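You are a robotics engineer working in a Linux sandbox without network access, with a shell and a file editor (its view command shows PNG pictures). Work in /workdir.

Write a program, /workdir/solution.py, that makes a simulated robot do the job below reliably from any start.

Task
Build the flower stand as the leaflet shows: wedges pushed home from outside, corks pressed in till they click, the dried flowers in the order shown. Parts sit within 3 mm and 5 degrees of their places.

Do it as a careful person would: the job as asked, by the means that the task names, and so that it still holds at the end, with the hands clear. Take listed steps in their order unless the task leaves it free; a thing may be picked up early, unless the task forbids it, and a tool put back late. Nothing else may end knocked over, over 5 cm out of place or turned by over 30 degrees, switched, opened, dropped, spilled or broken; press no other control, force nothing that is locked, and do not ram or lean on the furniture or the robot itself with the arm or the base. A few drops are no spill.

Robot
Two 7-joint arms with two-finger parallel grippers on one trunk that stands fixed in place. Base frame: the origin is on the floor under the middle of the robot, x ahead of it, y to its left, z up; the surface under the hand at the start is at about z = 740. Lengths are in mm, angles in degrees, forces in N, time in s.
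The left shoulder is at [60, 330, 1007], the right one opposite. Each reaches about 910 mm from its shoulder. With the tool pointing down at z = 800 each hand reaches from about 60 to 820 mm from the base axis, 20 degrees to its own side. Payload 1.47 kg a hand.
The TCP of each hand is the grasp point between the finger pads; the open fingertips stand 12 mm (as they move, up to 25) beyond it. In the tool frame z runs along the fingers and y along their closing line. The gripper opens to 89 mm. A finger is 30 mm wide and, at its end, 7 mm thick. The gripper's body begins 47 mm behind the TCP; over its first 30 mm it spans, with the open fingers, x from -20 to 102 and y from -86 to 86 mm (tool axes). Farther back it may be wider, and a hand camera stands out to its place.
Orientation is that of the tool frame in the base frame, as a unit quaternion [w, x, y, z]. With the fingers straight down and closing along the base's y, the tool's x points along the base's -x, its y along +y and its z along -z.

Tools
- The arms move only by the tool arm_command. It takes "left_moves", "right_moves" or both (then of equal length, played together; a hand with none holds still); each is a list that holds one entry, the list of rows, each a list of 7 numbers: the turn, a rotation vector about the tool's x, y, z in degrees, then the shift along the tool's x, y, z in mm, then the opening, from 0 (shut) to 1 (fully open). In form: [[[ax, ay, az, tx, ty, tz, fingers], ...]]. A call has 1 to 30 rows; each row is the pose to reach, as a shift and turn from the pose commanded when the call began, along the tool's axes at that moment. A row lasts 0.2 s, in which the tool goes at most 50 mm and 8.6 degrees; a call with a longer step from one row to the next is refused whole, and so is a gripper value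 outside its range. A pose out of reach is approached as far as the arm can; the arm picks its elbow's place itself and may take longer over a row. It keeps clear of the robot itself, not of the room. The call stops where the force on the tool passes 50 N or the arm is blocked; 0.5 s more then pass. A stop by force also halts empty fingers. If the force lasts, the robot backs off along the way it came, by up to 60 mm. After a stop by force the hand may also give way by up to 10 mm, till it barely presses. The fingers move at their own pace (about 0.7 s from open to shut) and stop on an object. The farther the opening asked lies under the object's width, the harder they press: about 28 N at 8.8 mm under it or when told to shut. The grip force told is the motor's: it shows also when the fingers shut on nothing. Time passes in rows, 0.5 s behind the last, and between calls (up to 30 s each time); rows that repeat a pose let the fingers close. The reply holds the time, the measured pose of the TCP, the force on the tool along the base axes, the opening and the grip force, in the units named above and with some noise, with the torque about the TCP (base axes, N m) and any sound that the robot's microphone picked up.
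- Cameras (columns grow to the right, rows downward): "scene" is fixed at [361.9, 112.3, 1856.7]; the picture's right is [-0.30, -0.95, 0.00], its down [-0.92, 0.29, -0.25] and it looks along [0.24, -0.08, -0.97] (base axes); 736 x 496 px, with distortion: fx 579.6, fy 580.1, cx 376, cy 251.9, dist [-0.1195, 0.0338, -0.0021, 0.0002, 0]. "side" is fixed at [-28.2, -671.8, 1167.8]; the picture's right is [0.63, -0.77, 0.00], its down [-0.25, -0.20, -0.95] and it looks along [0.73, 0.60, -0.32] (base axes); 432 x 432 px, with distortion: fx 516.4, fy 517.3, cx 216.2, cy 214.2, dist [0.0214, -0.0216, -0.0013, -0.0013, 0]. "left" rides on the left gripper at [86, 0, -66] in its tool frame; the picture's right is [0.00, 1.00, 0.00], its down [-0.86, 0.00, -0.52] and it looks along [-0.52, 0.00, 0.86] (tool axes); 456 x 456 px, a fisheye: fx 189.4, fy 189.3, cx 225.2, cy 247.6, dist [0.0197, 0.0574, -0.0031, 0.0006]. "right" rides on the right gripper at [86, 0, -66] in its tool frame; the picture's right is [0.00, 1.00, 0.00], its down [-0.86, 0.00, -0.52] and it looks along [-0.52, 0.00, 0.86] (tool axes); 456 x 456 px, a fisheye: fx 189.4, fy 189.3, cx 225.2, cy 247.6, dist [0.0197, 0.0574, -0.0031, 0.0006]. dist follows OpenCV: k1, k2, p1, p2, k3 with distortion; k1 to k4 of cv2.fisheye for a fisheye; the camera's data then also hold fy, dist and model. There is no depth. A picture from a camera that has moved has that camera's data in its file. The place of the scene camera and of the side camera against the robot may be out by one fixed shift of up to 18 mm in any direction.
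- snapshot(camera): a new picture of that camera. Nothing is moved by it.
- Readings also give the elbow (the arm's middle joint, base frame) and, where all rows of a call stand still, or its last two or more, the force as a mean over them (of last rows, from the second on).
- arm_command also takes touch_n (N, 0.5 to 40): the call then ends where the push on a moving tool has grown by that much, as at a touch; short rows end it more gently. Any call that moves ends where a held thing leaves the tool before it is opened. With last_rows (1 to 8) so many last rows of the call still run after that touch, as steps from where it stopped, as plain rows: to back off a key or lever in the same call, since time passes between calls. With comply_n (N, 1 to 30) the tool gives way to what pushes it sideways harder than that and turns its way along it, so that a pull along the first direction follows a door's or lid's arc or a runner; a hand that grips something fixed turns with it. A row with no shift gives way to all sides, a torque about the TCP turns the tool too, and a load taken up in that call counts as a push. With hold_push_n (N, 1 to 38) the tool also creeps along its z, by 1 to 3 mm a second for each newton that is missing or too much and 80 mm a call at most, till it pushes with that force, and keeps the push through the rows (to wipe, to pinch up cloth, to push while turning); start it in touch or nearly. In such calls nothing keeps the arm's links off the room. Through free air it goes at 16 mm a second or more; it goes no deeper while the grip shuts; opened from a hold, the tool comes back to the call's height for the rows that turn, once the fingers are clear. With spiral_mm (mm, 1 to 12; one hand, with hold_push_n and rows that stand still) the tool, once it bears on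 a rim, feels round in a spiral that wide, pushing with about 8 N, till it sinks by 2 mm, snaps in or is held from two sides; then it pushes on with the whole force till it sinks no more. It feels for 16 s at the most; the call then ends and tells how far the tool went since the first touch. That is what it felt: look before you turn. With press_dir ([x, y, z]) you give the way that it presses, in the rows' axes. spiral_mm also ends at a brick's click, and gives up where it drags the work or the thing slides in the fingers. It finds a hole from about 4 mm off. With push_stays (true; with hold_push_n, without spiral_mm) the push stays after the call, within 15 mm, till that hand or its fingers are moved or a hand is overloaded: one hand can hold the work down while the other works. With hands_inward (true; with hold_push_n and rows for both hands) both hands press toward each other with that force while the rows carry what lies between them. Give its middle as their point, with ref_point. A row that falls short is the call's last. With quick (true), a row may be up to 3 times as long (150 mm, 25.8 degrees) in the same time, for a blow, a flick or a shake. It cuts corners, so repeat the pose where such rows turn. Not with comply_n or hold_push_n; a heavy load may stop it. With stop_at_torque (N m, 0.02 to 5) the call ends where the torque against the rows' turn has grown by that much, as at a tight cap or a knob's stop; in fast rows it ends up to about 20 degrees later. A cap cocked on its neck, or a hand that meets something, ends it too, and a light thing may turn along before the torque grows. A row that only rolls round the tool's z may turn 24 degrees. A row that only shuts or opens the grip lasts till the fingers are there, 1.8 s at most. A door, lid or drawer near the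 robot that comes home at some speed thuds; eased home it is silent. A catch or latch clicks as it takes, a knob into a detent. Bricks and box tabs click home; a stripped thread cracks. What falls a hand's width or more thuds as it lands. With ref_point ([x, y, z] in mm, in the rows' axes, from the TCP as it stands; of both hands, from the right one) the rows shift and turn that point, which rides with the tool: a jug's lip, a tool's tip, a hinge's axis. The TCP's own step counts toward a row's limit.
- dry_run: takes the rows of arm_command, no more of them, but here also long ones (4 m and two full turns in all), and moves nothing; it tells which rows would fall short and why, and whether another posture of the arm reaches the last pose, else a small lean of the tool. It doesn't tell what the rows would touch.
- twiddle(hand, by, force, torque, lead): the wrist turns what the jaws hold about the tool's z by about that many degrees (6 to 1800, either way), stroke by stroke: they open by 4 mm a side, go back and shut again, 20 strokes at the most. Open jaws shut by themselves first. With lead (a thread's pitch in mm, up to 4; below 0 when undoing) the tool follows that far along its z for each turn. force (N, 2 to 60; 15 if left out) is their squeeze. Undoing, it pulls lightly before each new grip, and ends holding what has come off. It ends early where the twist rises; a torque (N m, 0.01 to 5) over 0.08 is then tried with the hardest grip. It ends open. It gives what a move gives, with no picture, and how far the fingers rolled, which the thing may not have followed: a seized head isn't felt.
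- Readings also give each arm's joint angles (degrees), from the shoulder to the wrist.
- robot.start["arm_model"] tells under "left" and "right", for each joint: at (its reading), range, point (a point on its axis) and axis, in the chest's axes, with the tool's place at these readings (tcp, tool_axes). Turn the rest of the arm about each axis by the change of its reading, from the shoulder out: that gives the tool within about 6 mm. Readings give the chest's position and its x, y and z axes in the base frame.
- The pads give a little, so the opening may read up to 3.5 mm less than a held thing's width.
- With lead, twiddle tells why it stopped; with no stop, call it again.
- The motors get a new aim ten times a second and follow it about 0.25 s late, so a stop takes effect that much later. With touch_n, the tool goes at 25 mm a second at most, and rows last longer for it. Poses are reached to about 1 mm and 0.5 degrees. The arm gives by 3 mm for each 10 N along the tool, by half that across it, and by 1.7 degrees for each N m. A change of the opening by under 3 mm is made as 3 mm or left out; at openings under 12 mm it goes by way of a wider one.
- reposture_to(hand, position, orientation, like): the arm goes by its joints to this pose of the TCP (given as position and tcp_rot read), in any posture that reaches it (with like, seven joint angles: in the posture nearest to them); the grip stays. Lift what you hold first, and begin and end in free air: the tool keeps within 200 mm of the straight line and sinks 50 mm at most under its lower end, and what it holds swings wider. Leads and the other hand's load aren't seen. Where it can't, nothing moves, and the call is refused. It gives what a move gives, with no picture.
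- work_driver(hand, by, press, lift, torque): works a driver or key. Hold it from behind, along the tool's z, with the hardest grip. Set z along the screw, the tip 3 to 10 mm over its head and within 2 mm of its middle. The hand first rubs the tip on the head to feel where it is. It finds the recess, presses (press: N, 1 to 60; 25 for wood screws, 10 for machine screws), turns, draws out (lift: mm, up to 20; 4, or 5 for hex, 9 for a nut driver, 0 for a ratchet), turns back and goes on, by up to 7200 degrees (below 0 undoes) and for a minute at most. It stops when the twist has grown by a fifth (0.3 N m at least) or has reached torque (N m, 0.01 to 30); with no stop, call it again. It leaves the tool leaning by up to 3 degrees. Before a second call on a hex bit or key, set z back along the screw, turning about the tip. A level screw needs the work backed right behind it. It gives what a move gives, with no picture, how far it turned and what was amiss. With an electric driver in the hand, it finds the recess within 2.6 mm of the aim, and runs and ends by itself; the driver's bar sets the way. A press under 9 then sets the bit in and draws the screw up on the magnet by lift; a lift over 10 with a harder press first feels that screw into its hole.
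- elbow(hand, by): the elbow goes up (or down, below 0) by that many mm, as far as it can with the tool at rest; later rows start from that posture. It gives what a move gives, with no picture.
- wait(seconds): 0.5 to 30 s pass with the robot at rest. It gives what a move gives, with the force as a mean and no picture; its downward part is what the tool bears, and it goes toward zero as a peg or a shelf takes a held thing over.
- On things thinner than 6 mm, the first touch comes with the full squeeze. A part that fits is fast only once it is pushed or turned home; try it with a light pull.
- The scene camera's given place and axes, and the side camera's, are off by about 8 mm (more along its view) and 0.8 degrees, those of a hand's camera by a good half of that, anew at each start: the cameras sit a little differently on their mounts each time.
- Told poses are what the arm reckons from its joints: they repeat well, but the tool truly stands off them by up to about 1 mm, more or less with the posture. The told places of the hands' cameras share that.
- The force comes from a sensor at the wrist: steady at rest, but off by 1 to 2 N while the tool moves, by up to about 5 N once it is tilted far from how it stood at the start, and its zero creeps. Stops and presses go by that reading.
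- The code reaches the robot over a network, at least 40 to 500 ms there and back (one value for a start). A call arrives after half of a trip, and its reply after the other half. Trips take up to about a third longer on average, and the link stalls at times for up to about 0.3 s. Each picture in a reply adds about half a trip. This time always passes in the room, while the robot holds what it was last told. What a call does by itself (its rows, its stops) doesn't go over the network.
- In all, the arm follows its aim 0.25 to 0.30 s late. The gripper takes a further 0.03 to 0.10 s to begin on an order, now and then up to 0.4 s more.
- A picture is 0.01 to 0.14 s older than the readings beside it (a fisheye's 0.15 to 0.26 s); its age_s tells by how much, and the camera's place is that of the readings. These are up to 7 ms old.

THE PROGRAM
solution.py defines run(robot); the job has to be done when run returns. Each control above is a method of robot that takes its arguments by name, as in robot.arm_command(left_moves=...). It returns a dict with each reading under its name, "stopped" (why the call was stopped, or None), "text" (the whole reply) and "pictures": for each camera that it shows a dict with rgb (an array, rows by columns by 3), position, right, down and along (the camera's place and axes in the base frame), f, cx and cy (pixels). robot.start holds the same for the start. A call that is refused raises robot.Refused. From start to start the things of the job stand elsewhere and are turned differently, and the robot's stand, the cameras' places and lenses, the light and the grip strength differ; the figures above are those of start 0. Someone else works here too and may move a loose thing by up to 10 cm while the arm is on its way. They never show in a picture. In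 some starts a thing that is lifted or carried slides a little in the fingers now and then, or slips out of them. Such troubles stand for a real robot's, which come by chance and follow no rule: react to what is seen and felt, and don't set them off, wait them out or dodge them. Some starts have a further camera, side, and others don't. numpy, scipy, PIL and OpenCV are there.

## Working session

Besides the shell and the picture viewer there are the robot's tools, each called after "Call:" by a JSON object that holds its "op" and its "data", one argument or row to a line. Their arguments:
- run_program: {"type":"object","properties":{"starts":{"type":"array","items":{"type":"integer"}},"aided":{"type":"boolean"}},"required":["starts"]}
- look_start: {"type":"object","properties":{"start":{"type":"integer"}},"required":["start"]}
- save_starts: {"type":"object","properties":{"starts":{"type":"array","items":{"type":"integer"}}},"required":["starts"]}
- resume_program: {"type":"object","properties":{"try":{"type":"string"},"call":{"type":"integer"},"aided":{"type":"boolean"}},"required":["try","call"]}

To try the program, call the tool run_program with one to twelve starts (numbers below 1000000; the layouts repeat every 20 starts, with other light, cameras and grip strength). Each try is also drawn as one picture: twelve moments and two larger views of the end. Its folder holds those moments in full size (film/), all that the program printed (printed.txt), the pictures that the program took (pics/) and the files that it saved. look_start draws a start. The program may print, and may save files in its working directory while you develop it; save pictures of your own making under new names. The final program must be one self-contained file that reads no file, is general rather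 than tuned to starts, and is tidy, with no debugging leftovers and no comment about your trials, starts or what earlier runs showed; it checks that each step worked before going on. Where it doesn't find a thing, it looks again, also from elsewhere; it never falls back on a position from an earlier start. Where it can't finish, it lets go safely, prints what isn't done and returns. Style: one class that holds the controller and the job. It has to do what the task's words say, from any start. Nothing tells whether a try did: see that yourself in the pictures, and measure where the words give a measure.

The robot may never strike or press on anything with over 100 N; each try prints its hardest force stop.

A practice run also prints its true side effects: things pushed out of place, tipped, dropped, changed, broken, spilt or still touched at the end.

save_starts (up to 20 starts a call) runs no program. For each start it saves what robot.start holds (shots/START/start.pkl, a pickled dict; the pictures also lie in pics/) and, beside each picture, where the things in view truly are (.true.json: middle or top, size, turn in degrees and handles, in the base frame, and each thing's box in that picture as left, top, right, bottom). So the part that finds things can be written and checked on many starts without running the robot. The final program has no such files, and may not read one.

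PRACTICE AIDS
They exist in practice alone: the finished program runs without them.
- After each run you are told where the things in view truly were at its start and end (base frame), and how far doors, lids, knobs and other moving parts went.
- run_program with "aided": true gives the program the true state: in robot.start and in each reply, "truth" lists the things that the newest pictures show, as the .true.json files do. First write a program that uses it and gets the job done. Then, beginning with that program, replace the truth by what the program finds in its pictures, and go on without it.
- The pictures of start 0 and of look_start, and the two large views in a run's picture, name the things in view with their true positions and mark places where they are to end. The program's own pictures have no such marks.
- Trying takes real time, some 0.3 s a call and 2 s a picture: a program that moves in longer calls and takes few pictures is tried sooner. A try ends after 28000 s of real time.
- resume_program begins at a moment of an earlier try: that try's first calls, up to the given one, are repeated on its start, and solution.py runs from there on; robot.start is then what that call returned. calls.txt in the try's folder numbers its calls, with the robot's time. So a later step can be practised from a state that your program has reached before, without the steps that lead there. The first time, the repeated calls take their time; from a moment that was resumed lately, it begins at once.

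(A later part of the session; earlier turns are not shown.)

```bash
cd /workdir; cat src/32_move.py src/40_see.py
```

```text
    # ------------------------------------------------------------ moving

    def tool(self, hand):
        axes = Rotation.from_quat(np.roll(self.state[hand + '_tcp_rot'], -1)).as_matrix()
        return pose(self.state[hand + '_position'], axes)

    def joints(self, hand):
        return np.array(self.state[hand + '_joint angles'])

    def width(self, hand):
        return self.state[hand + '_grip_width']

    def command(self, control, **arguments):
        """Makes a call that moves the robot, and follows what the hand holds."""
        self.state = control(**arguments)
        self.after_call(control, arguments)  #DBG
        self.clicked |= any(sound in str(self.state.get('heard')) for sound in ('snap', 'click'))
        if self.load:
            hand, thing = self.load.hand, self.load.thing
            thing.pose = self.tool(hand) @ inverse(self.load.grasp.pose)
            if self.width(hand) < 1.4:
                self.load = None
                self.lose(thing)
                raise RuntimeError(f'the {thing.kind} slipped out of the fingers')
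            if self.width(hand) < self.load.grasp.least - 1:
                self.load.grasp.least, self.load.grasp.short = 0, None
                raise RuntimeError(f'the {thing.kind} has turned in the fingers')

    def go(self, hand, *goals, pace=44.0, **options):
        """Moves the tool straight from goal to goal, by so many mm a row; returns how far it ends from the last."""
        steps, last = [], self.tool(hand)
        for goal in goals:
            count = int(max(apart(last, goal) / pace, norm(turn_between(last, goal)) / 7.8)) + 1
            steps, last = steps + [blend(last, goal, (k + 1) / count) for k in range(count)], goal
        steps += [last] * (len(steps) > 1 and not options)
        for some in np.array_split(steps, (len(steps) + 25) // 26):
            start = self.tool(hand)
            rows = [[*turn_between(start, step), *(inverse(start) @ step)[:3, 3], self.openings[hand] / WIDEST]
                    for step in some]
            self.command(self.robot.arm_command, **{hand + '_moves': [np.round(rows, 3).tolist()]}, **options)
            if self.state['stopped'] or apart(self.tool(hand), some[-1]) > 5:
                break
        return apart(self.tool(hand), last)

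    def grip(self, hand, opening):
        self.openings[hand] = opening
        self.go(hand, self.tool(hand))

    def feel(self, hand, force, *goals):
        """Goes slowly from goal to goal till the tool meets something; returns how far it ends from the last."""
        return self.go(hand, *goals, pace=5, touch_n=force)

    def push_down(self, hand, force, aside=np.zeros(3), **options):
        tool = self.tool(hand)
        self.go(hand, *[moved(tool, aside * share) for share in (0.4, 0.8, 1, 1)], hold_push_n=force,
                press_dir=(-tool[2, :3]).round(4).tolist(), **options)

    @staticmethod
    def relief(things):
        """Height maps of the table, the leaflet and these things; each has them wider by a further margin."""
        x = np.arange(MAP_SIZE[0]) + MAP_CORNER[0]
        ground = np.select([x < TABLE_EDGE - 10, x < LEAFLET + 35], [0, TABLE], TABLE + 1.7 * (x - LEAFLET))
        heights = np.repeat(ground, MAP_SIZE[1]).astype(np.float32)
        for thing in things:
            points = carry(thing.pose, thing.shape.cloud).astype(np.float32)
            np.maximum.at(heights, cells(points), points[:, 2])
        maps = [cv2.morphologyEx(heights.reshape(MAP_SIZE), cv2.MORPH_CLOSE, np.ones((3, 3)))]
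        for size in (3, 5, 7, 13):
            maps.append(cv2.dilate(maps[-1], cv2.getStructuringElement(cv2.MORPH_ELLIPSE, (size, size))))
        return maps

    @staticmethod
    def headroom(heights, poses, cloud):
        """For each pose, how far the cloud stays above the height map."""
        points = carry_all(np.asarray(poses, np.float32), cloud)
        return (points[..., 2] - heights.ravel()[cells(points)]).min(1)

    def arm_room(self, heights, hand, joints):
        """For each posture, how far the wrist and the forearm stay above the height map."""
        elbows, wrists = self.forward(hand, joints)[3][:, [3, 5], None].transpose(1, 0, 2, 3)
        points = np.concatenate([wrists + share * (elbows - wrists) + ARM_GIRTH for share in (0, 0.15, 0.3, 0.5)], 1)
        return (points[..., 2] - heights.ravel()[cells(points)]).min(1)

    def bulk(self, hand):
        """Points on the gripper and on what it holds, in the tool's frame."""
        cloud = gripper_cloud(round(max(self.width(hand), self.openings[hand])),
                              round(self.width(hand) if self.load else self.openings[hand]))
        if self.load and self.load.hand == hand:
            cloud = np.r_[cloud, carry(inverse(self.load.grasp.pose), self.load.thing.shape.cloud[::5])]
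        return cloud.astype(np.float32)

    def obstacles(self):
        return self.known(self.load.thing) if self.load else self.known()

    def safe_height(self):
        """The height to keep above while things stand in unknown places."""
        heights = [thing.shape.corners[:, 2].max() + 25 for thing in self.things if thing.pose is None]
        return TABLE + max(heights, default=0)

    def nearness(self, hand, joints):
        """For each posture of this arm, how far it is from the other arm."""
        bones = []
        for side, angles in ((hand, joints), (other_hand(hand), self.joints(other_hand(hand))[None])):
            frame, tcp, _, points = self.forward(side, angles)
            chain = np.stack([points[:, 3], points[:, 5], tcp - 200 * frame[..., 2], tcp, tcp + frame @ (95, 0, -60)], 1)
            bones.append(np.concatenate([chain[:, 1:] + share * (chain[:, :-1] - chain[:, 1:])
                                         for share in (0, 0.33, 0.67)], 1))
        return norm(bones[0][:, :, None] - bones[1][0]).min((1, 2))

    def ascent(self, hand, start, joints):
        """Poses and postures straight above this one; higher up they draw in where the arm is too short."""
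        inward = unit((self.shoulder(hand) - start[:3, 3]) * (1, 1, 0))
        poses, postures, pulls = [start], [joints], np.array([0, 8, 16, 28])
        for step in range(12):
            options = [moved(poses[-1], 25 * Z + pull * inward) for pull in pulls]
            found, strain = self.postures(hand, options, postures[-1])
            best = np.argmin(strain + (0.1 if step > 1 else 2) * pulls)
            if np.isinf(strain[best]) or poses[-1][2, 3] > 1150:
                break
            poses, postures = poses + [options[best]], postures + [found[best]]
        return np.array(poses), np.array(postures)

    def travel(self, hand, goal, like=None):
        """Takes the hand to a pose in free air: up, across as low as is clear, and down."""
        (joints,), (strain,) = self.postures(hand, [goal], like)
        if np.isinf(strain):
            raise RuntimeError('a pose is out of reach')
        (ups, leaving), (downs, coming) = self.ascent(hand, self.tool(hand), self.joints(hand)), self.ascent(hand, goal, joints)
        heights, cloud = self.relief(self.obstacles())[-1], self.bulk(hand)
        lowest = [carry_all(poses, cloud)[..., 2].min(1) for poses in (ups, downs)]
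        routes = []
        for level in self.safe_height() + np.arange(0, 400, 15):
            up, down = (min(np.searchsorted(low, level), len(low) - 1) for low in lowest)
            postures = np.linspace(leaving[up], coming[down], 41)
            across = self.tool_poses(hand, postures)
            across[:, :3, 3] += np.linspace((ups[up] - across[0])[:3, 3], (downs[down] - across[-1])[:3, 3], 41)
            room = min(self.headroom(heights, across, cloud).min(), self.arm_room(heights, hand, postures).min() + 10)
            routes.append((room, up, down, postures, across))
            if room > 15:
                break
        room, up, down, postures, across = max(routes, key=lambda route: route[0])
        if room < 0 and goal is not AT_EASE[hand]:
            self.rest(hand)
            raise RuntimeError('there is no clear way')
        if self.nearness(hand, np.r_[postures, coming[:down]]).min() < ARMS_APART and goal is not AT_EASE[hand]:
            self.rest(other_hand(hand))
        way_up, way_down = thin_out(ups[:up + 1]), thin_out(downs[down::-1])
        change = np.abs(coming[down] - leaving[up])
        plain = postures[:, 5].min() > 15 and change[2] < 25 and change[4] < 70 and abs(joints[6]) < 160
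        if not plain or self.go(hand, *way_up, ups[up], *thin_out(across), downs[down], *way_down, goal) > 4:
            if plain and self.state['stopped'] and 'force' in self.state['stopped']:
                raise RuntimeError('the hand met something on its way')
            if self.tool(hand)[2, 3] < ups[up][2, 3] - 5 and not plain:
                self.go(hand, *way_up)
            self.command(self.robot.reposture_to, hand=hand, position=downs[down][:3, 3].tolist(),
                         orientation=np.roll(Rotation.from_matrix(downs[down][:3, :3]).as_quat(), 1).tolist(),
                         like=coming[down].tolist())
            if apart(self.tool(hand), downs[down]) > 5 or down and self.go(hand, *way_down, goal) > 4:
                raise RuntimeError('the hand did not get there')

    def rest(self, hand):
        if apart(self.tool(hand), AT_EASE[hand]) > 20:
            self.travel(hand, AT_EASE[hand])

    # ------------------------------------------------------------ cameras

    def take_view(self, hand, picture):
        """A hand camera's picture, with the camera's pose as the calibrated mount gives it."""
        left, _, right = np.linalg.svd(np.c_[picture['right'], picture['down'], picture['along']])
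        self.mounts.setdefault(hand, inverse(self.tool(hand)) @ pose(picture['position'], left @ right))
        rgb = cv2.GaussianBlur(picture['rgb'].astype(np.float32), (0, 0), 0.6)
        gripper = Record(pose=self.tool(hand), shape=gripper_shape(round(self.width(hand))))
        view = Record(hand=hand, pose=gripper.pose @ self.mounts[hand], lens=picture, rgb=rgb, gripper=gripper,
                      shades=cv2.transform(rgb, SHADES) / np.percentile(rgb[60:280, 80:-80], 80), colours={})
        if hand not in self.rays:
            self.rays[hand] = self.pixel_rays(view)
        return view

    def pixel_rays(self, view):
        """The rays of every second pixel in the camera's axes; they are zero outside the picture's circle."""
        lens, (rows, columns) = view.lens, view.rgb.shape[:2]
        pixels = np.stack(np.meshgrid(np.arange(0.5, columns, 2), np.arange(0.5, rows, 2)), -1)
        flat = (pixels - (lens['cx'], lens['cy'])) / (lens['f'], lens['fy'])
        angles = np.linspace(0, 1.5, 300)
        angle = np.interp(norm(flat), angles * np.polyval([*lens['dist'][::-1], 1], angles ** 2), angles)[..., None]
        rays = np.concatenate([unit(flat) * np.sin(angle), np.cos(angle)], -1)
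        return (rays * self.in_picture(view, pixels)[..., None]).astype(np.float32)

    @staticmethod
    def project(view, points):
        lens, camera = view.lens, view.pose.astype(points.dtype)
        local = (points - camera[:3, 3]) @ camera[:3, :3]
        off_axis = np.sqrt(local[..., 0] ** 2 + local[..., 1] ** 2) + 1e-6
        angle = np.minimum(np.arctan2(off_axis, local[..., 2]), 1.5)
        (k1, k2, k3, k4), square = map(float, lens['dist']), angle * angle
        scale = angle * (1 + square * (k1 + square * (k2 + square * (k3 + square * k4)))) / off_axis
        return np.stack([lens['f'] * scale * local[..., 0] + lens['cx'],
                         lens['fy'] * scale * local[..., 1] + lens['cy']], -1).astype(np.float32)

    @staticmethod
    def in_picture(view, pixels):
        size = np.array(view.rgb.shape[1::-1])
        return ((norm(pixels - (view.lens['cx'], view.lens['cy'])) < 0.5 * size[0])
                & (pixels > 5).all(-1) & (pixels < size - 6).all(-1))

    @staticmethod
    def depth(eye, rays, things, margin):
        """How far each ray from the eye goes before it meets one of the things."""
        result = np.full(len(rays), np.inf)
        for thing in things:
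            toward = carry(thing.pose, thing.shape.middle) - eye
            along = rays @ toward
            gap = toward @ toward - (thing.shape.radius + 4) ** 2
            near = gap < np.maximum(along, 0) ** 2
            if near.any():
                result[near] = np.minimum(result[near], first_hit(
                    thing.shape.solids, carry(inverse(thing.pose), eye), rays[near] @ thing.pose[:3, :3], margin))
        return result

    def balance_white(self, hand, views):
        """Takes the commonest bright colour that the camera saw on the table for neutral."""
        ground = np.stack(np.meshgrid(np.arange(430.0, 830, 8), np.arange(-600.0, 600, 8), TABLE), -1).reshape(-1, 3)
        colours = []
        for view in views:
            pixels = self.project(view, ground)
            column, row = pixels[self.in_picture(view, pixels) & (pixels[:, 1] < 290)].astype(int).T
            colours.append(view.rgb[row, column] + 1)
        colours = np.concatenate(colours)
        colours = colours[(colours[:, 1] > np.percentile(colours[:, 1], 40)) & (colours.max(1) < 250)]
        tints = np.log(colours) @ TINTS[:2].T
        alike = np.ones(len(tints), bool)
        for _ in range(4):
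            alike = (np.abs(tints - np.median(tints[alike], 0)) < (0.1, 0.03)).all(1)
        self.whites[hand] = np.median(colours[alike], 0).astype(np.float32)

    def colour_map(self, view, colour):
        """How much each pixel speaks for (1) or against (-1) that colour."""
        if not view.colours:
            smooth = cv2.GaussianBlur(view.rgb, (0, 0), 0.7) / self.whites[view.hand]
            red, green, blue = cv2.split(np.log(smooth + 0.03))
            unclipped = np.maximum(red, green + np.minimum(green - blue, 0.2))
            view.tints = cv2.transform(cv2.merge([np.where(view.rgb[..., 0] > 248, unclipped, red), green, blue]), TINTS)
        if colour not in view.colours:
            bounds = cv2.split(cv2.transform(view.tints, np.array(COLOURS[colour])))
            votes = np.clip(np.minimum.reduce(bounds), -1, 1)
            view.colours[colour] = (votes + cv2.erode(votes, None)) / 2 if colour == 'oak' else votes
        return view.colours[colour]

    # ------------------------------------------------------------ fitting models to pictures

    def visible_edges(self, view, thing, others):
        """The edge samples of the thing that the view should show, and how far each can be trusted."""
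        model, eye = thing.shape.edges, view.pose[:3, 3]
        rays = model.points - carry(inverse(thing.pose), eye)
        distance = norm(rays)
        rays = rays / distance[:, None]
        facing = -dot(model.normals, rays[:, None])
        wide = model.widths * facing * (view.lens['f'] / distance)[:, None]
        outline = (facing[:, 0] > 0) != (facing[:, 1] > 0)
        crease = ~model.smooth & (facing > 0).all(1)
        chosen = np.flatnonzero((outline | crease) & (np.abs(dot(rays, model.tangents)) < 0.95))
        chosen = chosen[self.in_picture(view, self.project(view, carry(thing.pose, model.points[chosen])))]
        world = rays[chosen] @ thing.pose[:3, :3].T
        free = np.minimum(self.depth(eye, world, [thing, *others], -0.7), self.depth(eye, world, [view.gripper], 2.0))
        chosen = chosen[free > distance[chosen]]
        narrow = ~model.smooth & (np.where(outline, wide.max(1), wide.min(1)) < 3.5)
        trust = np.where(narrow, np.where(outline, 0.4, 0.15), 1.0)
        return Record(view=view, thing=thing, chosen=chosen, outline=outline[chosen], trust=trust[chosen])

    def measure_edges(self, edges, reach, by_colour):
        """Finds how many pixels each edge sample lies from the edge in the picture, and how clear that is."""
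        view, model, place = edges.view, edges.thing.shape.edges, edges.thing.pose
        points, tangents = carry(place, model.points[edges.chosen]), model.tangents[edges.chosen] @ place[:3, :3].T
        rays = points - view.pose[:3, 3]
        across = unit(np.cross(rays, tangents))
        across *= np.sign(dot(across, model.normals[edges.chosen].sum(1) @ place[:3, :3].T))[:, None]
        pixel = norm(rays)[:, None] / view.lens['f']
        at = self.project(view, points)
        step = self.project(view, points + pixel * across) - at
        aside = 1.3 * unit(self.project(view, points + pixel * tangents) - at)
        offsets = np.arange(-reach - 1.5, reach + 1.6, 0.5, dtype=np.float32)
        line = at[:, None] + offsets[:, None] * step[:, None]
        picture = self.colour_map(view, edges.thing.shape.colour) if by_colour else view.shades
        strips = [cv2.remap(picture, line + side * aside[:, None], None, cv2.INTER_LINEAR) for side in (-1, 0, 1)]
        profile = sum(strips) / 3
        if by_colour:
            slope = np.maximum(profile[:, :-4] - profile[:, 4:], 0) * edges.outline[:, None] * 0.3
        else:
            slope = norm(profile[:, 4:] - profile[:, :-4])
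        peaks = (slope[:, 1:-1] >= slope[:, :-2]) & (slope[:, 1:-1] > slope[:, 2:])
        best = 1 + np.argmax(peaks * np.sqrt(slope[:, 1:-1]) * np.exp(-(offsets[3:-3] / reach) ** 2), 1)
        rows = np.arange(len(best))
        before, top, after = (slope[rows, best + k] for k in (-1, 0, 1))
        edges.offset = offsets[best + 2] + 0.25 * np.clip((after - before) / (2 * top - before - after + 1e-6), -1, 1)
        slant = 0 if by_colour else norm((strips[2] - strips[0])[rows, best + 2])
        edges.clear = peaks[rows, best - 1] * top ** 2 / (top ** 2 + 2 * slant ** 2 + 0.05 ** 2)
        edges.points, edges.across = points, across / pixel

    def fit(self, things, views, freedoms, stages, others=()):
        """Moves things and cameras, as far as the freedoms let them, till the models' edges lie on the pictures'.

        Returns the edge samples as last measured.
        """
        spread = np.concatenate([freedom.spread for freedom in freedoms])
        total, samples = np.zeros(len(spread)), []
        for number, (reach, by_colour) in enumerate(stages):
            if number % 2 == 0:
                samples = [self.visible_edges(view, thing, [other for other in (*things, *others) if other is not thing])
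                           for view in views for thing in things]
                samples = [edges for edges in samples if len(edges.chosen)]
            if not samples:
                break
            for edges in samples:
                self.measure_edges(edges, reach, by_colour or edges.thing.kind == 'tube')
            slopes = np.concatenate([np.concatenate([self.edge_slopes(edges, freedom) for freedom in freedoms], 1)
                                     for edges in samples])
            offsets = np.concatenate([edges.offset for edges in samples])
            weights = np.concatenate([edges.clear * edges.trust for edges in samples])
            change = np.zeros(len(spread))
            for scale in (reach, reach / 2, reach / 3, reach / 3):
                weighted = slopes.T * (weights / (1 + ((offsets - slopes @ change) / scale) ** 2) ** 2)
                change = np.linalg.solve(weighted @ slopes + np.diag(spread ** -2.0),
                                         weighted @ offsets - total / spread ** 2)
            total += change
            for edges, moves in zip(samples, np.split(slopes @ change, np.cumsum([len(e.chosen) for e in samples]))):
                edges.offset -= moves
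            for freedom, twist in zip(freedoms, change.reshape(-1, 6)):
                motion = pose(twist[:3]) @ turn(twist[3:], 1)
                freedom.motion = freedom.motion @ motion
                for member in freedom.members:
                    frame = member.pose if freedom.frame is None else freedom.frame
                    member.pose = frame @ motion @ inverse(frame) @ member.pose
                if freedom.frame is not None:
                    freedom.frame = moved(freedom.frame, freedom.frame[:3, :3] @ twist[:3])
        return samples

    @staticmethod
    def agreement(samples, things):
        """The share of the things' edges that the pictures bear out."""
        samples = [edges for edges in samples if among(edges.thing, things)]
        borne = sum(edges.trust @ (edges.clear * np.exp(-edges.offset ** 2)) for edges in samples)
        return borne / (sum(edges.trust.sum() for edges in samples) + 5)

    @staticmethod
    def edge_slopes(edges, freedom):
        """How many pixels the edge samples move for each mm and degree of a freedom."""
        for member, sign in ((edges.thing, 1), (edges.view, -1)):
            if among(member, freedom.members):
                frame = member.pose if freedom.frame is None else freedom.frame
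                across = sign * edges.across @ frame[:3, :3]
                return np.c_[across, np.radians(np.cross(carry(inverse(frame), edges.points), across))]
        return np.zeros((len(edges.chosen), 6))

    def fill(self, thing, views):
        """By what share more of the thing's area in view shows its colour than not."""
        points, normals = carry(thing.pose, thing.shape.faces.points), thing.shape.faces.normals @ thing.pose[:3, :3].T
        gain = total = 0
        for view in views:
            eye, pixels = view.pose[:3, 3], self.project(view, points)
            rays = unit(points - eye)
            free = self.depth(eye, rays, [*self.known(thing), view.gripper], 0.5) > norm(points - eye) - 2
            areas = np.maximum(-dot(normals, rays), 0) * free * self.in_picture(view, pixels)
            areas *= np.minimum(1, 250 / norm(points - eye)) ** 6
            gain += areas @ cv2.remap(self.colour_map(view, thing.shape.colour), pixels[None], None, cv2.INTER_LINEAR)[0]
            total += areas.sum()
        return gain / (total + 60)
```

```bash
cd /workdir; cat src/45_find.py src/50_world.py
```

```text
    # ------------------------------------------------------------ searching pictures for things

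    def cover(self, view, things, afresh=True):
        """Marks in the view how far away known things are, and which colour they account for."""
        eye, rays = view.pose[:3, 3], (self.rays[view.hand] @ view.pose[:3, :3].T).reshape(-1, 3)
        if afresh:
            to_table = (TABLE - eye[2]) / np.minimum(rays[:, 2], -1e-3)
            view.range = np.where(rays.any(1), self.depth(eye, rays, [view.gripper], 2.0), 0)
            beyond = eye[0] + to_table * rays[:, 0] < TABLE_EDGE
            view.accounted = {colour: beyond & (colour in ('oak', 'walnut', 'slate', 'cream')) for colour in COLOURS}
        for thing in things:
            depth = self.depth(eye, rays, [thing], 2.0)
            view.range = np.minimum(view.range, depth + 4)
            view.accounted[thing.shape.colour] |= depth < np.inf

    def votes(self, view, colour, points):
        """Whether the view shows that colour at the points (1) or not (-1), and whether they are hidden from it."""
        rows, columns = view.rgb.shape[:2]
        pixels = self.project(view, points) + 0.5
        column = np.clip(pixels[..., 0], 0, columns - 1).astype(np.int32)
        row = np.clip(pixels[..., 1], 0, rows - 1).astype(np.int32)
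        coarse = (row >> 1) * self.rays[view.hand].shape[1] + (column >> 1)
        distance = norm(points - view.pose[:3, 3].astype(points.dtype))
        seen, sharpness = view.range[coarse] > distance, np.minimum(1, 300 / distance) ** 4
        vote = self.colour_map(view, colour)[row, column]
        return sharpness * np.where(seen & ~(view.accounted[colour][coarse] & (vote > 0)), vote, 0), sharpness * ~seen

    def silhouette(self, model, poses, views, step=1):
        """For each pose, how much more of the thing's area shows its colour than not, and how much of it counts."""
        poses, (gain, counted) = poses.astype(np.float32), np.zeros((2, len(poses)))
        points = carry_all(poses, model.faces.points[::step].astype(np.float32))
        normals = step * model.faces.normals[::step].astype(np.float32) @ poses[:, :3, :3].transpose(0, 2, 1)
        for view in views:
            areas = np.maximum(dot(normals, unit(view.pose[:3, 3].astype(np.float32) - points)), 0)
            vote, hidden = self.votes(view, model.colour, points)
            gain += dot(areas, vote - 0.1 * hidden)
            counted += dot(areas, np.abs(vote))
        return gain, counted

    def coloured_points(self, colour, views, points):
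        """Those of the points at which the views agree on that colour."""
        votes = np.array([self.votes(view, colour, points)[0] for view in views])
        return points[votes.sum(0) > 0.3 * np.abs(votes).sum(0) + min(0.55, 0.25 * len(views))]

    def best_views(self, views, point, count):
        """The nearest views that have the point in the picture."""
        views = [view for view in views if self.in_picture(view, self.project(view, point))]
        return sorted(views, key=lambda view: norm(view.pose[:3, 3] - point))[:count]

    def guess_poses(self, kind, rest, seeds, count):
        """Random poses in that way of resting which put some point of the thing on one of the seeds."""
        model, random = SHAPES[kind], self.random
        poses = motions(np.zeros((count, 3)), np.outer(random.uniform(0, 360, count), Z)) @ rest
        anchors = model.middle + 0.8 * (random.choice(model.faces.points, count) - model.middle)
        poses[:, :3, 3] = random.choice(seeds, count) - dot(poses[:, :3, :3], anchors[:, None])
        lowest = poses[:, 2, 3] + carry(rest, model.corners)[:, 2].min()
        level = TABLE + model.levels[np.abs(lowest[:, None] - TABLE - model.levels).argmin(1)]
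        poses[:, 2, 3] += np.where((lowest < level + 10) | (kind in FLAT_THINGS), level - lowest, 0)
        return poses

    def climb(self, kind, poses, views, sizes, tilting):
        """Improves each pose by random steps of falling size, for the thing's silhouette to match the views."""
        model, trials = SHAPES[kind], 20
        for size in sizes:
            steps = self.random.normal(size=(len(poses), trials, 6)) * self.random.random((len(poses), trials, 1))
            steps[:, 0] = steps[:, :trials // 2, 2:5] = 0
            steps = size * model.span * steps.reshape(-1, 6) * [1, 1, kind not in FLAT_THINGS, tilting, tilting, 1]
            tried = np.repeat(poses, trials, 0)
            middles = carry_all(tried, model.middle[None])[:, 0]
            tried[:, :3, 3] -= middles
            tried = motions(middles + steps[:, :3], steps[:, 3:] * 80 / model.span) @ tried
            tried[:, 2, 3] += np.maximum(0, TABLE - carry_all(tried, model.corners)[..., 2].min(1))
            gains = self.silhouette(model, tried, views, 2 if size > 0.1 else 1)[0].reshape(-1, trials)
            poses = tried[np.arange(len(poses)) * trials + gains.argmax(1)]
        order = np.argsort(-gains.max(1))
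        return poses[order], gains.max(1)[order]

    @staticmethod
    def distinct(model, poses, share=0.5):
        """The poses without those that are much like an earlier one."""
        kept = []
        for place in poses:
            corners = carry_all(place @ model.symmetries, model.corners)
            if all(norm(corners - carry(other, model.corners)).max(1).min() > share * model.span for other in kept):
                kept.append(place)
        return np.array(kept)

    @staticmethod
    def at_rest(kind, place, within):
        """The pose of rest on a level surface that is near this pose, if there is one."""
        model = SHAPES[kind]
        ups = (model.rests[:, None] @ model.symmetries)[..., 2, :3].reshape(-1, 3)
        if len(model.symmetries) > 2:
            ups = (model.rests @ turn(Z, 180 - heading(place[2])))[:, 2, :3]
        up = ups[np.argmax(ups @ place[2, :3])]
        if up @ place[2, :3] > np.cos(np.radians(6 + 150 / model.span)):
            place = about(carry(place, model.middle), tip_onto(place[:3, :3] @ up, Z)) @ place
            gaps = TABLE + model.levels - carry(place, model.corners)[:, 2].min()
            if np.abs(gaps).min() < within:
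                return moved(place, Z * gaps[np.abs(gaps).argmin()])
        return None

    def rate(self, thing, views, free, stages, others):
        """Fits a thing to the views, and notes how well its edges and its colour then agree with them."""
        thing.edges = self.agreement(self.fit([thing], views, [free], stages, others), [thing])
        gain, counted = self.silhouette(thing.shape, thing.pose[None], views)
        thing.fill = gain[0] / (counted[0] + 30)
        thing.score = thing.edges + 0.3 * thing.fill + 0.07 * thing.level - 0.15 * (thing.pose[2, 2] < -0.5)
        return thing

    def try_pose(self, kind, place, level, views, others):
        """Fits a thing to the views from this pose, level or free to tilt."""
        thing = Record(kind=kind, shape=SHAPES[kind], pose=place, level=level)
        shifts, turns = ((4, 4, 0.1), (0.03, 0.03, 6)) if level else (3, 6)
        stages = WIDE_STAGES if kind in LARGE_THINGS else STAGES
        return self.rate(thing, views, freedom([thing], pose(self.middle(thing)), shifts, turns), stages, others)

    def best_fit(self, kind, seeds, views, others):
        """The pose in which a thing of that kind best accounts for the coloured points."""
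        model, flat, poses = SHAPES[kind], kind in FLAT_THINGS, []
        for rest in model.rests:
            guesses = self.guess_poses(kind, rest, seeds, 300)
            poses += list(guesses[np.argsort(-self.silhouette(model, guesses, views, 3)[0])[:4]])
        poses, gains = self.climb(kind, np.array(poses), views, (0.35, 0.25, 0.2, 0.12), False)
        poses = self.distinct(model, poses[gains >= gains[0] - 0.5 * abs(gains[0])])[:6]
        if kind in LARGE_THINGS:
            poses, gains = self.climb(kind, poses[:2], views, (0.25, 0.2, 0.15, 0.1, 0.1, 0.07, 0.05), False)
            place = self.at_rest(kind, poses[0], 12)
            fits = [self.try_pose(kind, poses[0] if place is None else place, place is not None, views, others)]
            fits += [self.try_pose(kind, fits[0].pose @ other, fits[0].level, views, others)
                     for other in LOOK_ALIKES[kind.split()[-1]]]
            if flat or max(thing.edges for thing in fits) > self.sure:
                return max(fits, key=lambda thing: thing.score)
        poses = self.distinct(model, [*poses, *[poses[0] @ about(model.middle, turn(axis, 180)) for axis in (X, Y, Z)]])
        poses, gains = self.climb(kind, poses, views, (0.2, 0.12, 0.08, 0.05), False)
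        tilted, more = self.climb(kind, poses[:3], views, (0.25, 0.2, 0.15, 0.1, 0.07, 0.05), True)
        poses, gains, fits = np.r_[poses, tilted], np.r_[gains, more], []
        for place in self.distinct(model, poses[gains >= gains.max() - 0.25 * abs(gains.max())], 0.25)[:8]:
            fits.append(self.try_pose(kind, place, False, views, others))
            place = self.at_rest(kind, fits[-1].pose, 5)
            if place is not None:
                fits.append(self.try_pose(kind, place, True, views, others))
        return max(fits, key=lambda thing: thing.score)

    def search(self, kind, count, views, known, points):
        """Looks among the points for so many things of a kind that are none of the known things."""
        model, found, doubtful = SHAPES[kind], [], []
        seeds = self.coloured_points(model.colour, views, points)
        for _ in range(count + 4):
            if len(found) == count or len(seeds) < 2:
                break
            crowd = cKDTree(seeds).query_ball_point(seeds, model.span, return_length=True)
            middle = seeds[np.argmax(crowd * np.interp(seeds[:, 0], (780, 860), (1, 0.1)))]
            near = norm(seeds - middle) < 1.2 * model.span
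            chosen = self.best_views(views, middle.astype(float), 10 if kind in FLAT_THINGS else 6)
            thing = self.best_fit(kind, seeds[near], chosen, [*known, *found])
            self.log('search', kind, len(seeds), near.sum(), carry(thing.pose, model.middle).round(1), 'fill %.2f edges %.2f' % (thing.fill, thing.edges), thing.level)  #DBG
            if thing.fill > 0.3 and thing.edges > self.sure:
                found.append(thing)
                for view in views:
                    self.cover(view, [thing], afresh=False)
                seeds = self.coloured_points(model.colour, views, seeds)
            else:
                doubtful += [thing] * bool(thing.fill > 0 and thing.edges + 0.1 * thing.fill > 0.8 * self.sure)
                seeds = seeds[~near]
        for thing in sorted(doubtful, key=lambda each: -each.score):
            if len(found) < count and all(norm(self.middle(thing) - self.middle(other)) > model.span for other in found):
                found.append(thing)
                for view in views:
                    self.cover(view, [thing], afresh=False)
        return found

    @staticmethod
    def middle(thing):
        return carry(thing.pose, thing.shape.middle)

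    # ------------------------------------------------------------ keeping track of where things are

    def known(self, *left_out):
        return [thing for thing in self.things if thing.pose is not None and not among(thing, left_out)]

    def of_kind(self, kind):
        return [thing for thing in self.things if thing.kind == kind]

    def stand(self):
        """The plinth and all that has been put on it."""
        return [self.plinth, *[thing for thing in self.things if thing.seat is not None]]

    def search_points(self, kind, around, reach):
        """A grid of the points within reach of a place that a thing of that kind might fill."""
        model = SHAPES[kind]
        heights = {round(level + z - carry(rest, model.corners)[:, 2].min()) for rest in model.rests
                   for level in model.levels[:2] for z in [carry(rest, model.middle)[2]]}
        if kind in ('post', 'tube'):
            heights |= {25, 80}
        if reach < 400 and kind not in FLAT_THINGS:
            heights |= {30, 45, 60, 80, 100, 120, 135}
        step = np.clip(model.span / 6, 4, 12)
        points = np.stack(np.meshgrid(np.arange(TABLE_EDGE, 890, step), np.arange(-700, 600, step),
                                      TABLE + np.array(sorted(heights))), -1).reshape(-1, 3)
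        return points[norm(points[:, :2] - around[:2]) < reach].astype(np.float32)

    def find_lost(self, views, around, reach, kinds=KIT):
        """Searches the views, within reach of a place, for the things whose whereabouts are unknown."""
        for view in views:
            self.cover(view, self.known())
        for kind in dict.fromkeys(kinds):
            lost = [thing for thing in self.of_kind(kind) if thing.pose is None]
            found = self.as_laid_out(kind, views) if lost and kind in LAID_OUT else []
            if lost and not found:
                found = self.search(kind, len(lost), views, self.known(), self.search_points(kind, around, reach))
            for thing, match in zip(lost, found):
                thing.pose, thing.level = match.pose, match.level

    def as_laid_out(self, kind, views):
        """The thing in its place on the tray, if the views show it there."""
        holder, places = LAID_OUT[kind]
        holder, fits = self.of_kind(holder)[0], []
        for place in places * (holder.pose is not None):
            thing = Record(kind=kind, shape=SHAPES[kind], pose=holder.pose @ place, level=kind not in FLOWERS)
            if thing.level:
                free, stages = freedom([thing], thing.pose, (1, 0.6, 0.1), (0.1, 0.05, 0.5)), STAGES[2:]
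            else:
                free, stages = freedom([thing], thing.pose @ shift(z=25), 0.3, (2, 2, 0.1)), STAGES
            fits.append(self.rate(thing, self.best_views(views, self.middle(thing), 5), free, stages, self.known()))
            self.log('laid out', kind, 'fill %.2f edges %.2f' % (thing.fill, thing.edges))  #DBG
        found = sorted([thing for thing in fits if thing.edges > 0.22 and (thing.fill > 0.2 or kind == 'sign')],
                       key=lambda thing: -thing.score)[:1]
        for view in views:
            self.cover(view, found, afresh=False)
        return found

    def calibrate(self, views):
        """Finds the large things and, by them, how the cameras truly sit on the hands."""
        for hand in HANDS:
            self.balance_white(hand, [view for view in views if view.hand == hand])
        for self.sure, kinds, stages in ((0.0, LARGE_THINGS[:2], [(reach, True) for reach in (12, 10, 8, 6, 4, 3)]),
                                         (0.4, LARGE_THINGS, [(reach, False) for reach in (5, 4, 3, 2, 2, 1.5)])):
            for thing in self.things:
                thing.pose = None
            self.find_lost(views, np.zeros(3), np.inf, kinds)
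            mounts = [freedom([view for view in views if view.hand == hand], None, 6, 0.7) for hand in HANDS]
            shakes = [freedom([view], None, 0.3, 0.08) for view in views]
            places = [freedom([thing], thing.pose, (8, 8, 0.05), (0.02, 0.02, 3)) for thing in self.known()]
            self.fit(self.known(), views, mounts + shakes + places, stages)
            for hand, mount in zip(HANDS, mounts):
                self.mounts[hand] = self.mounts[hand] @ mount.motion
```

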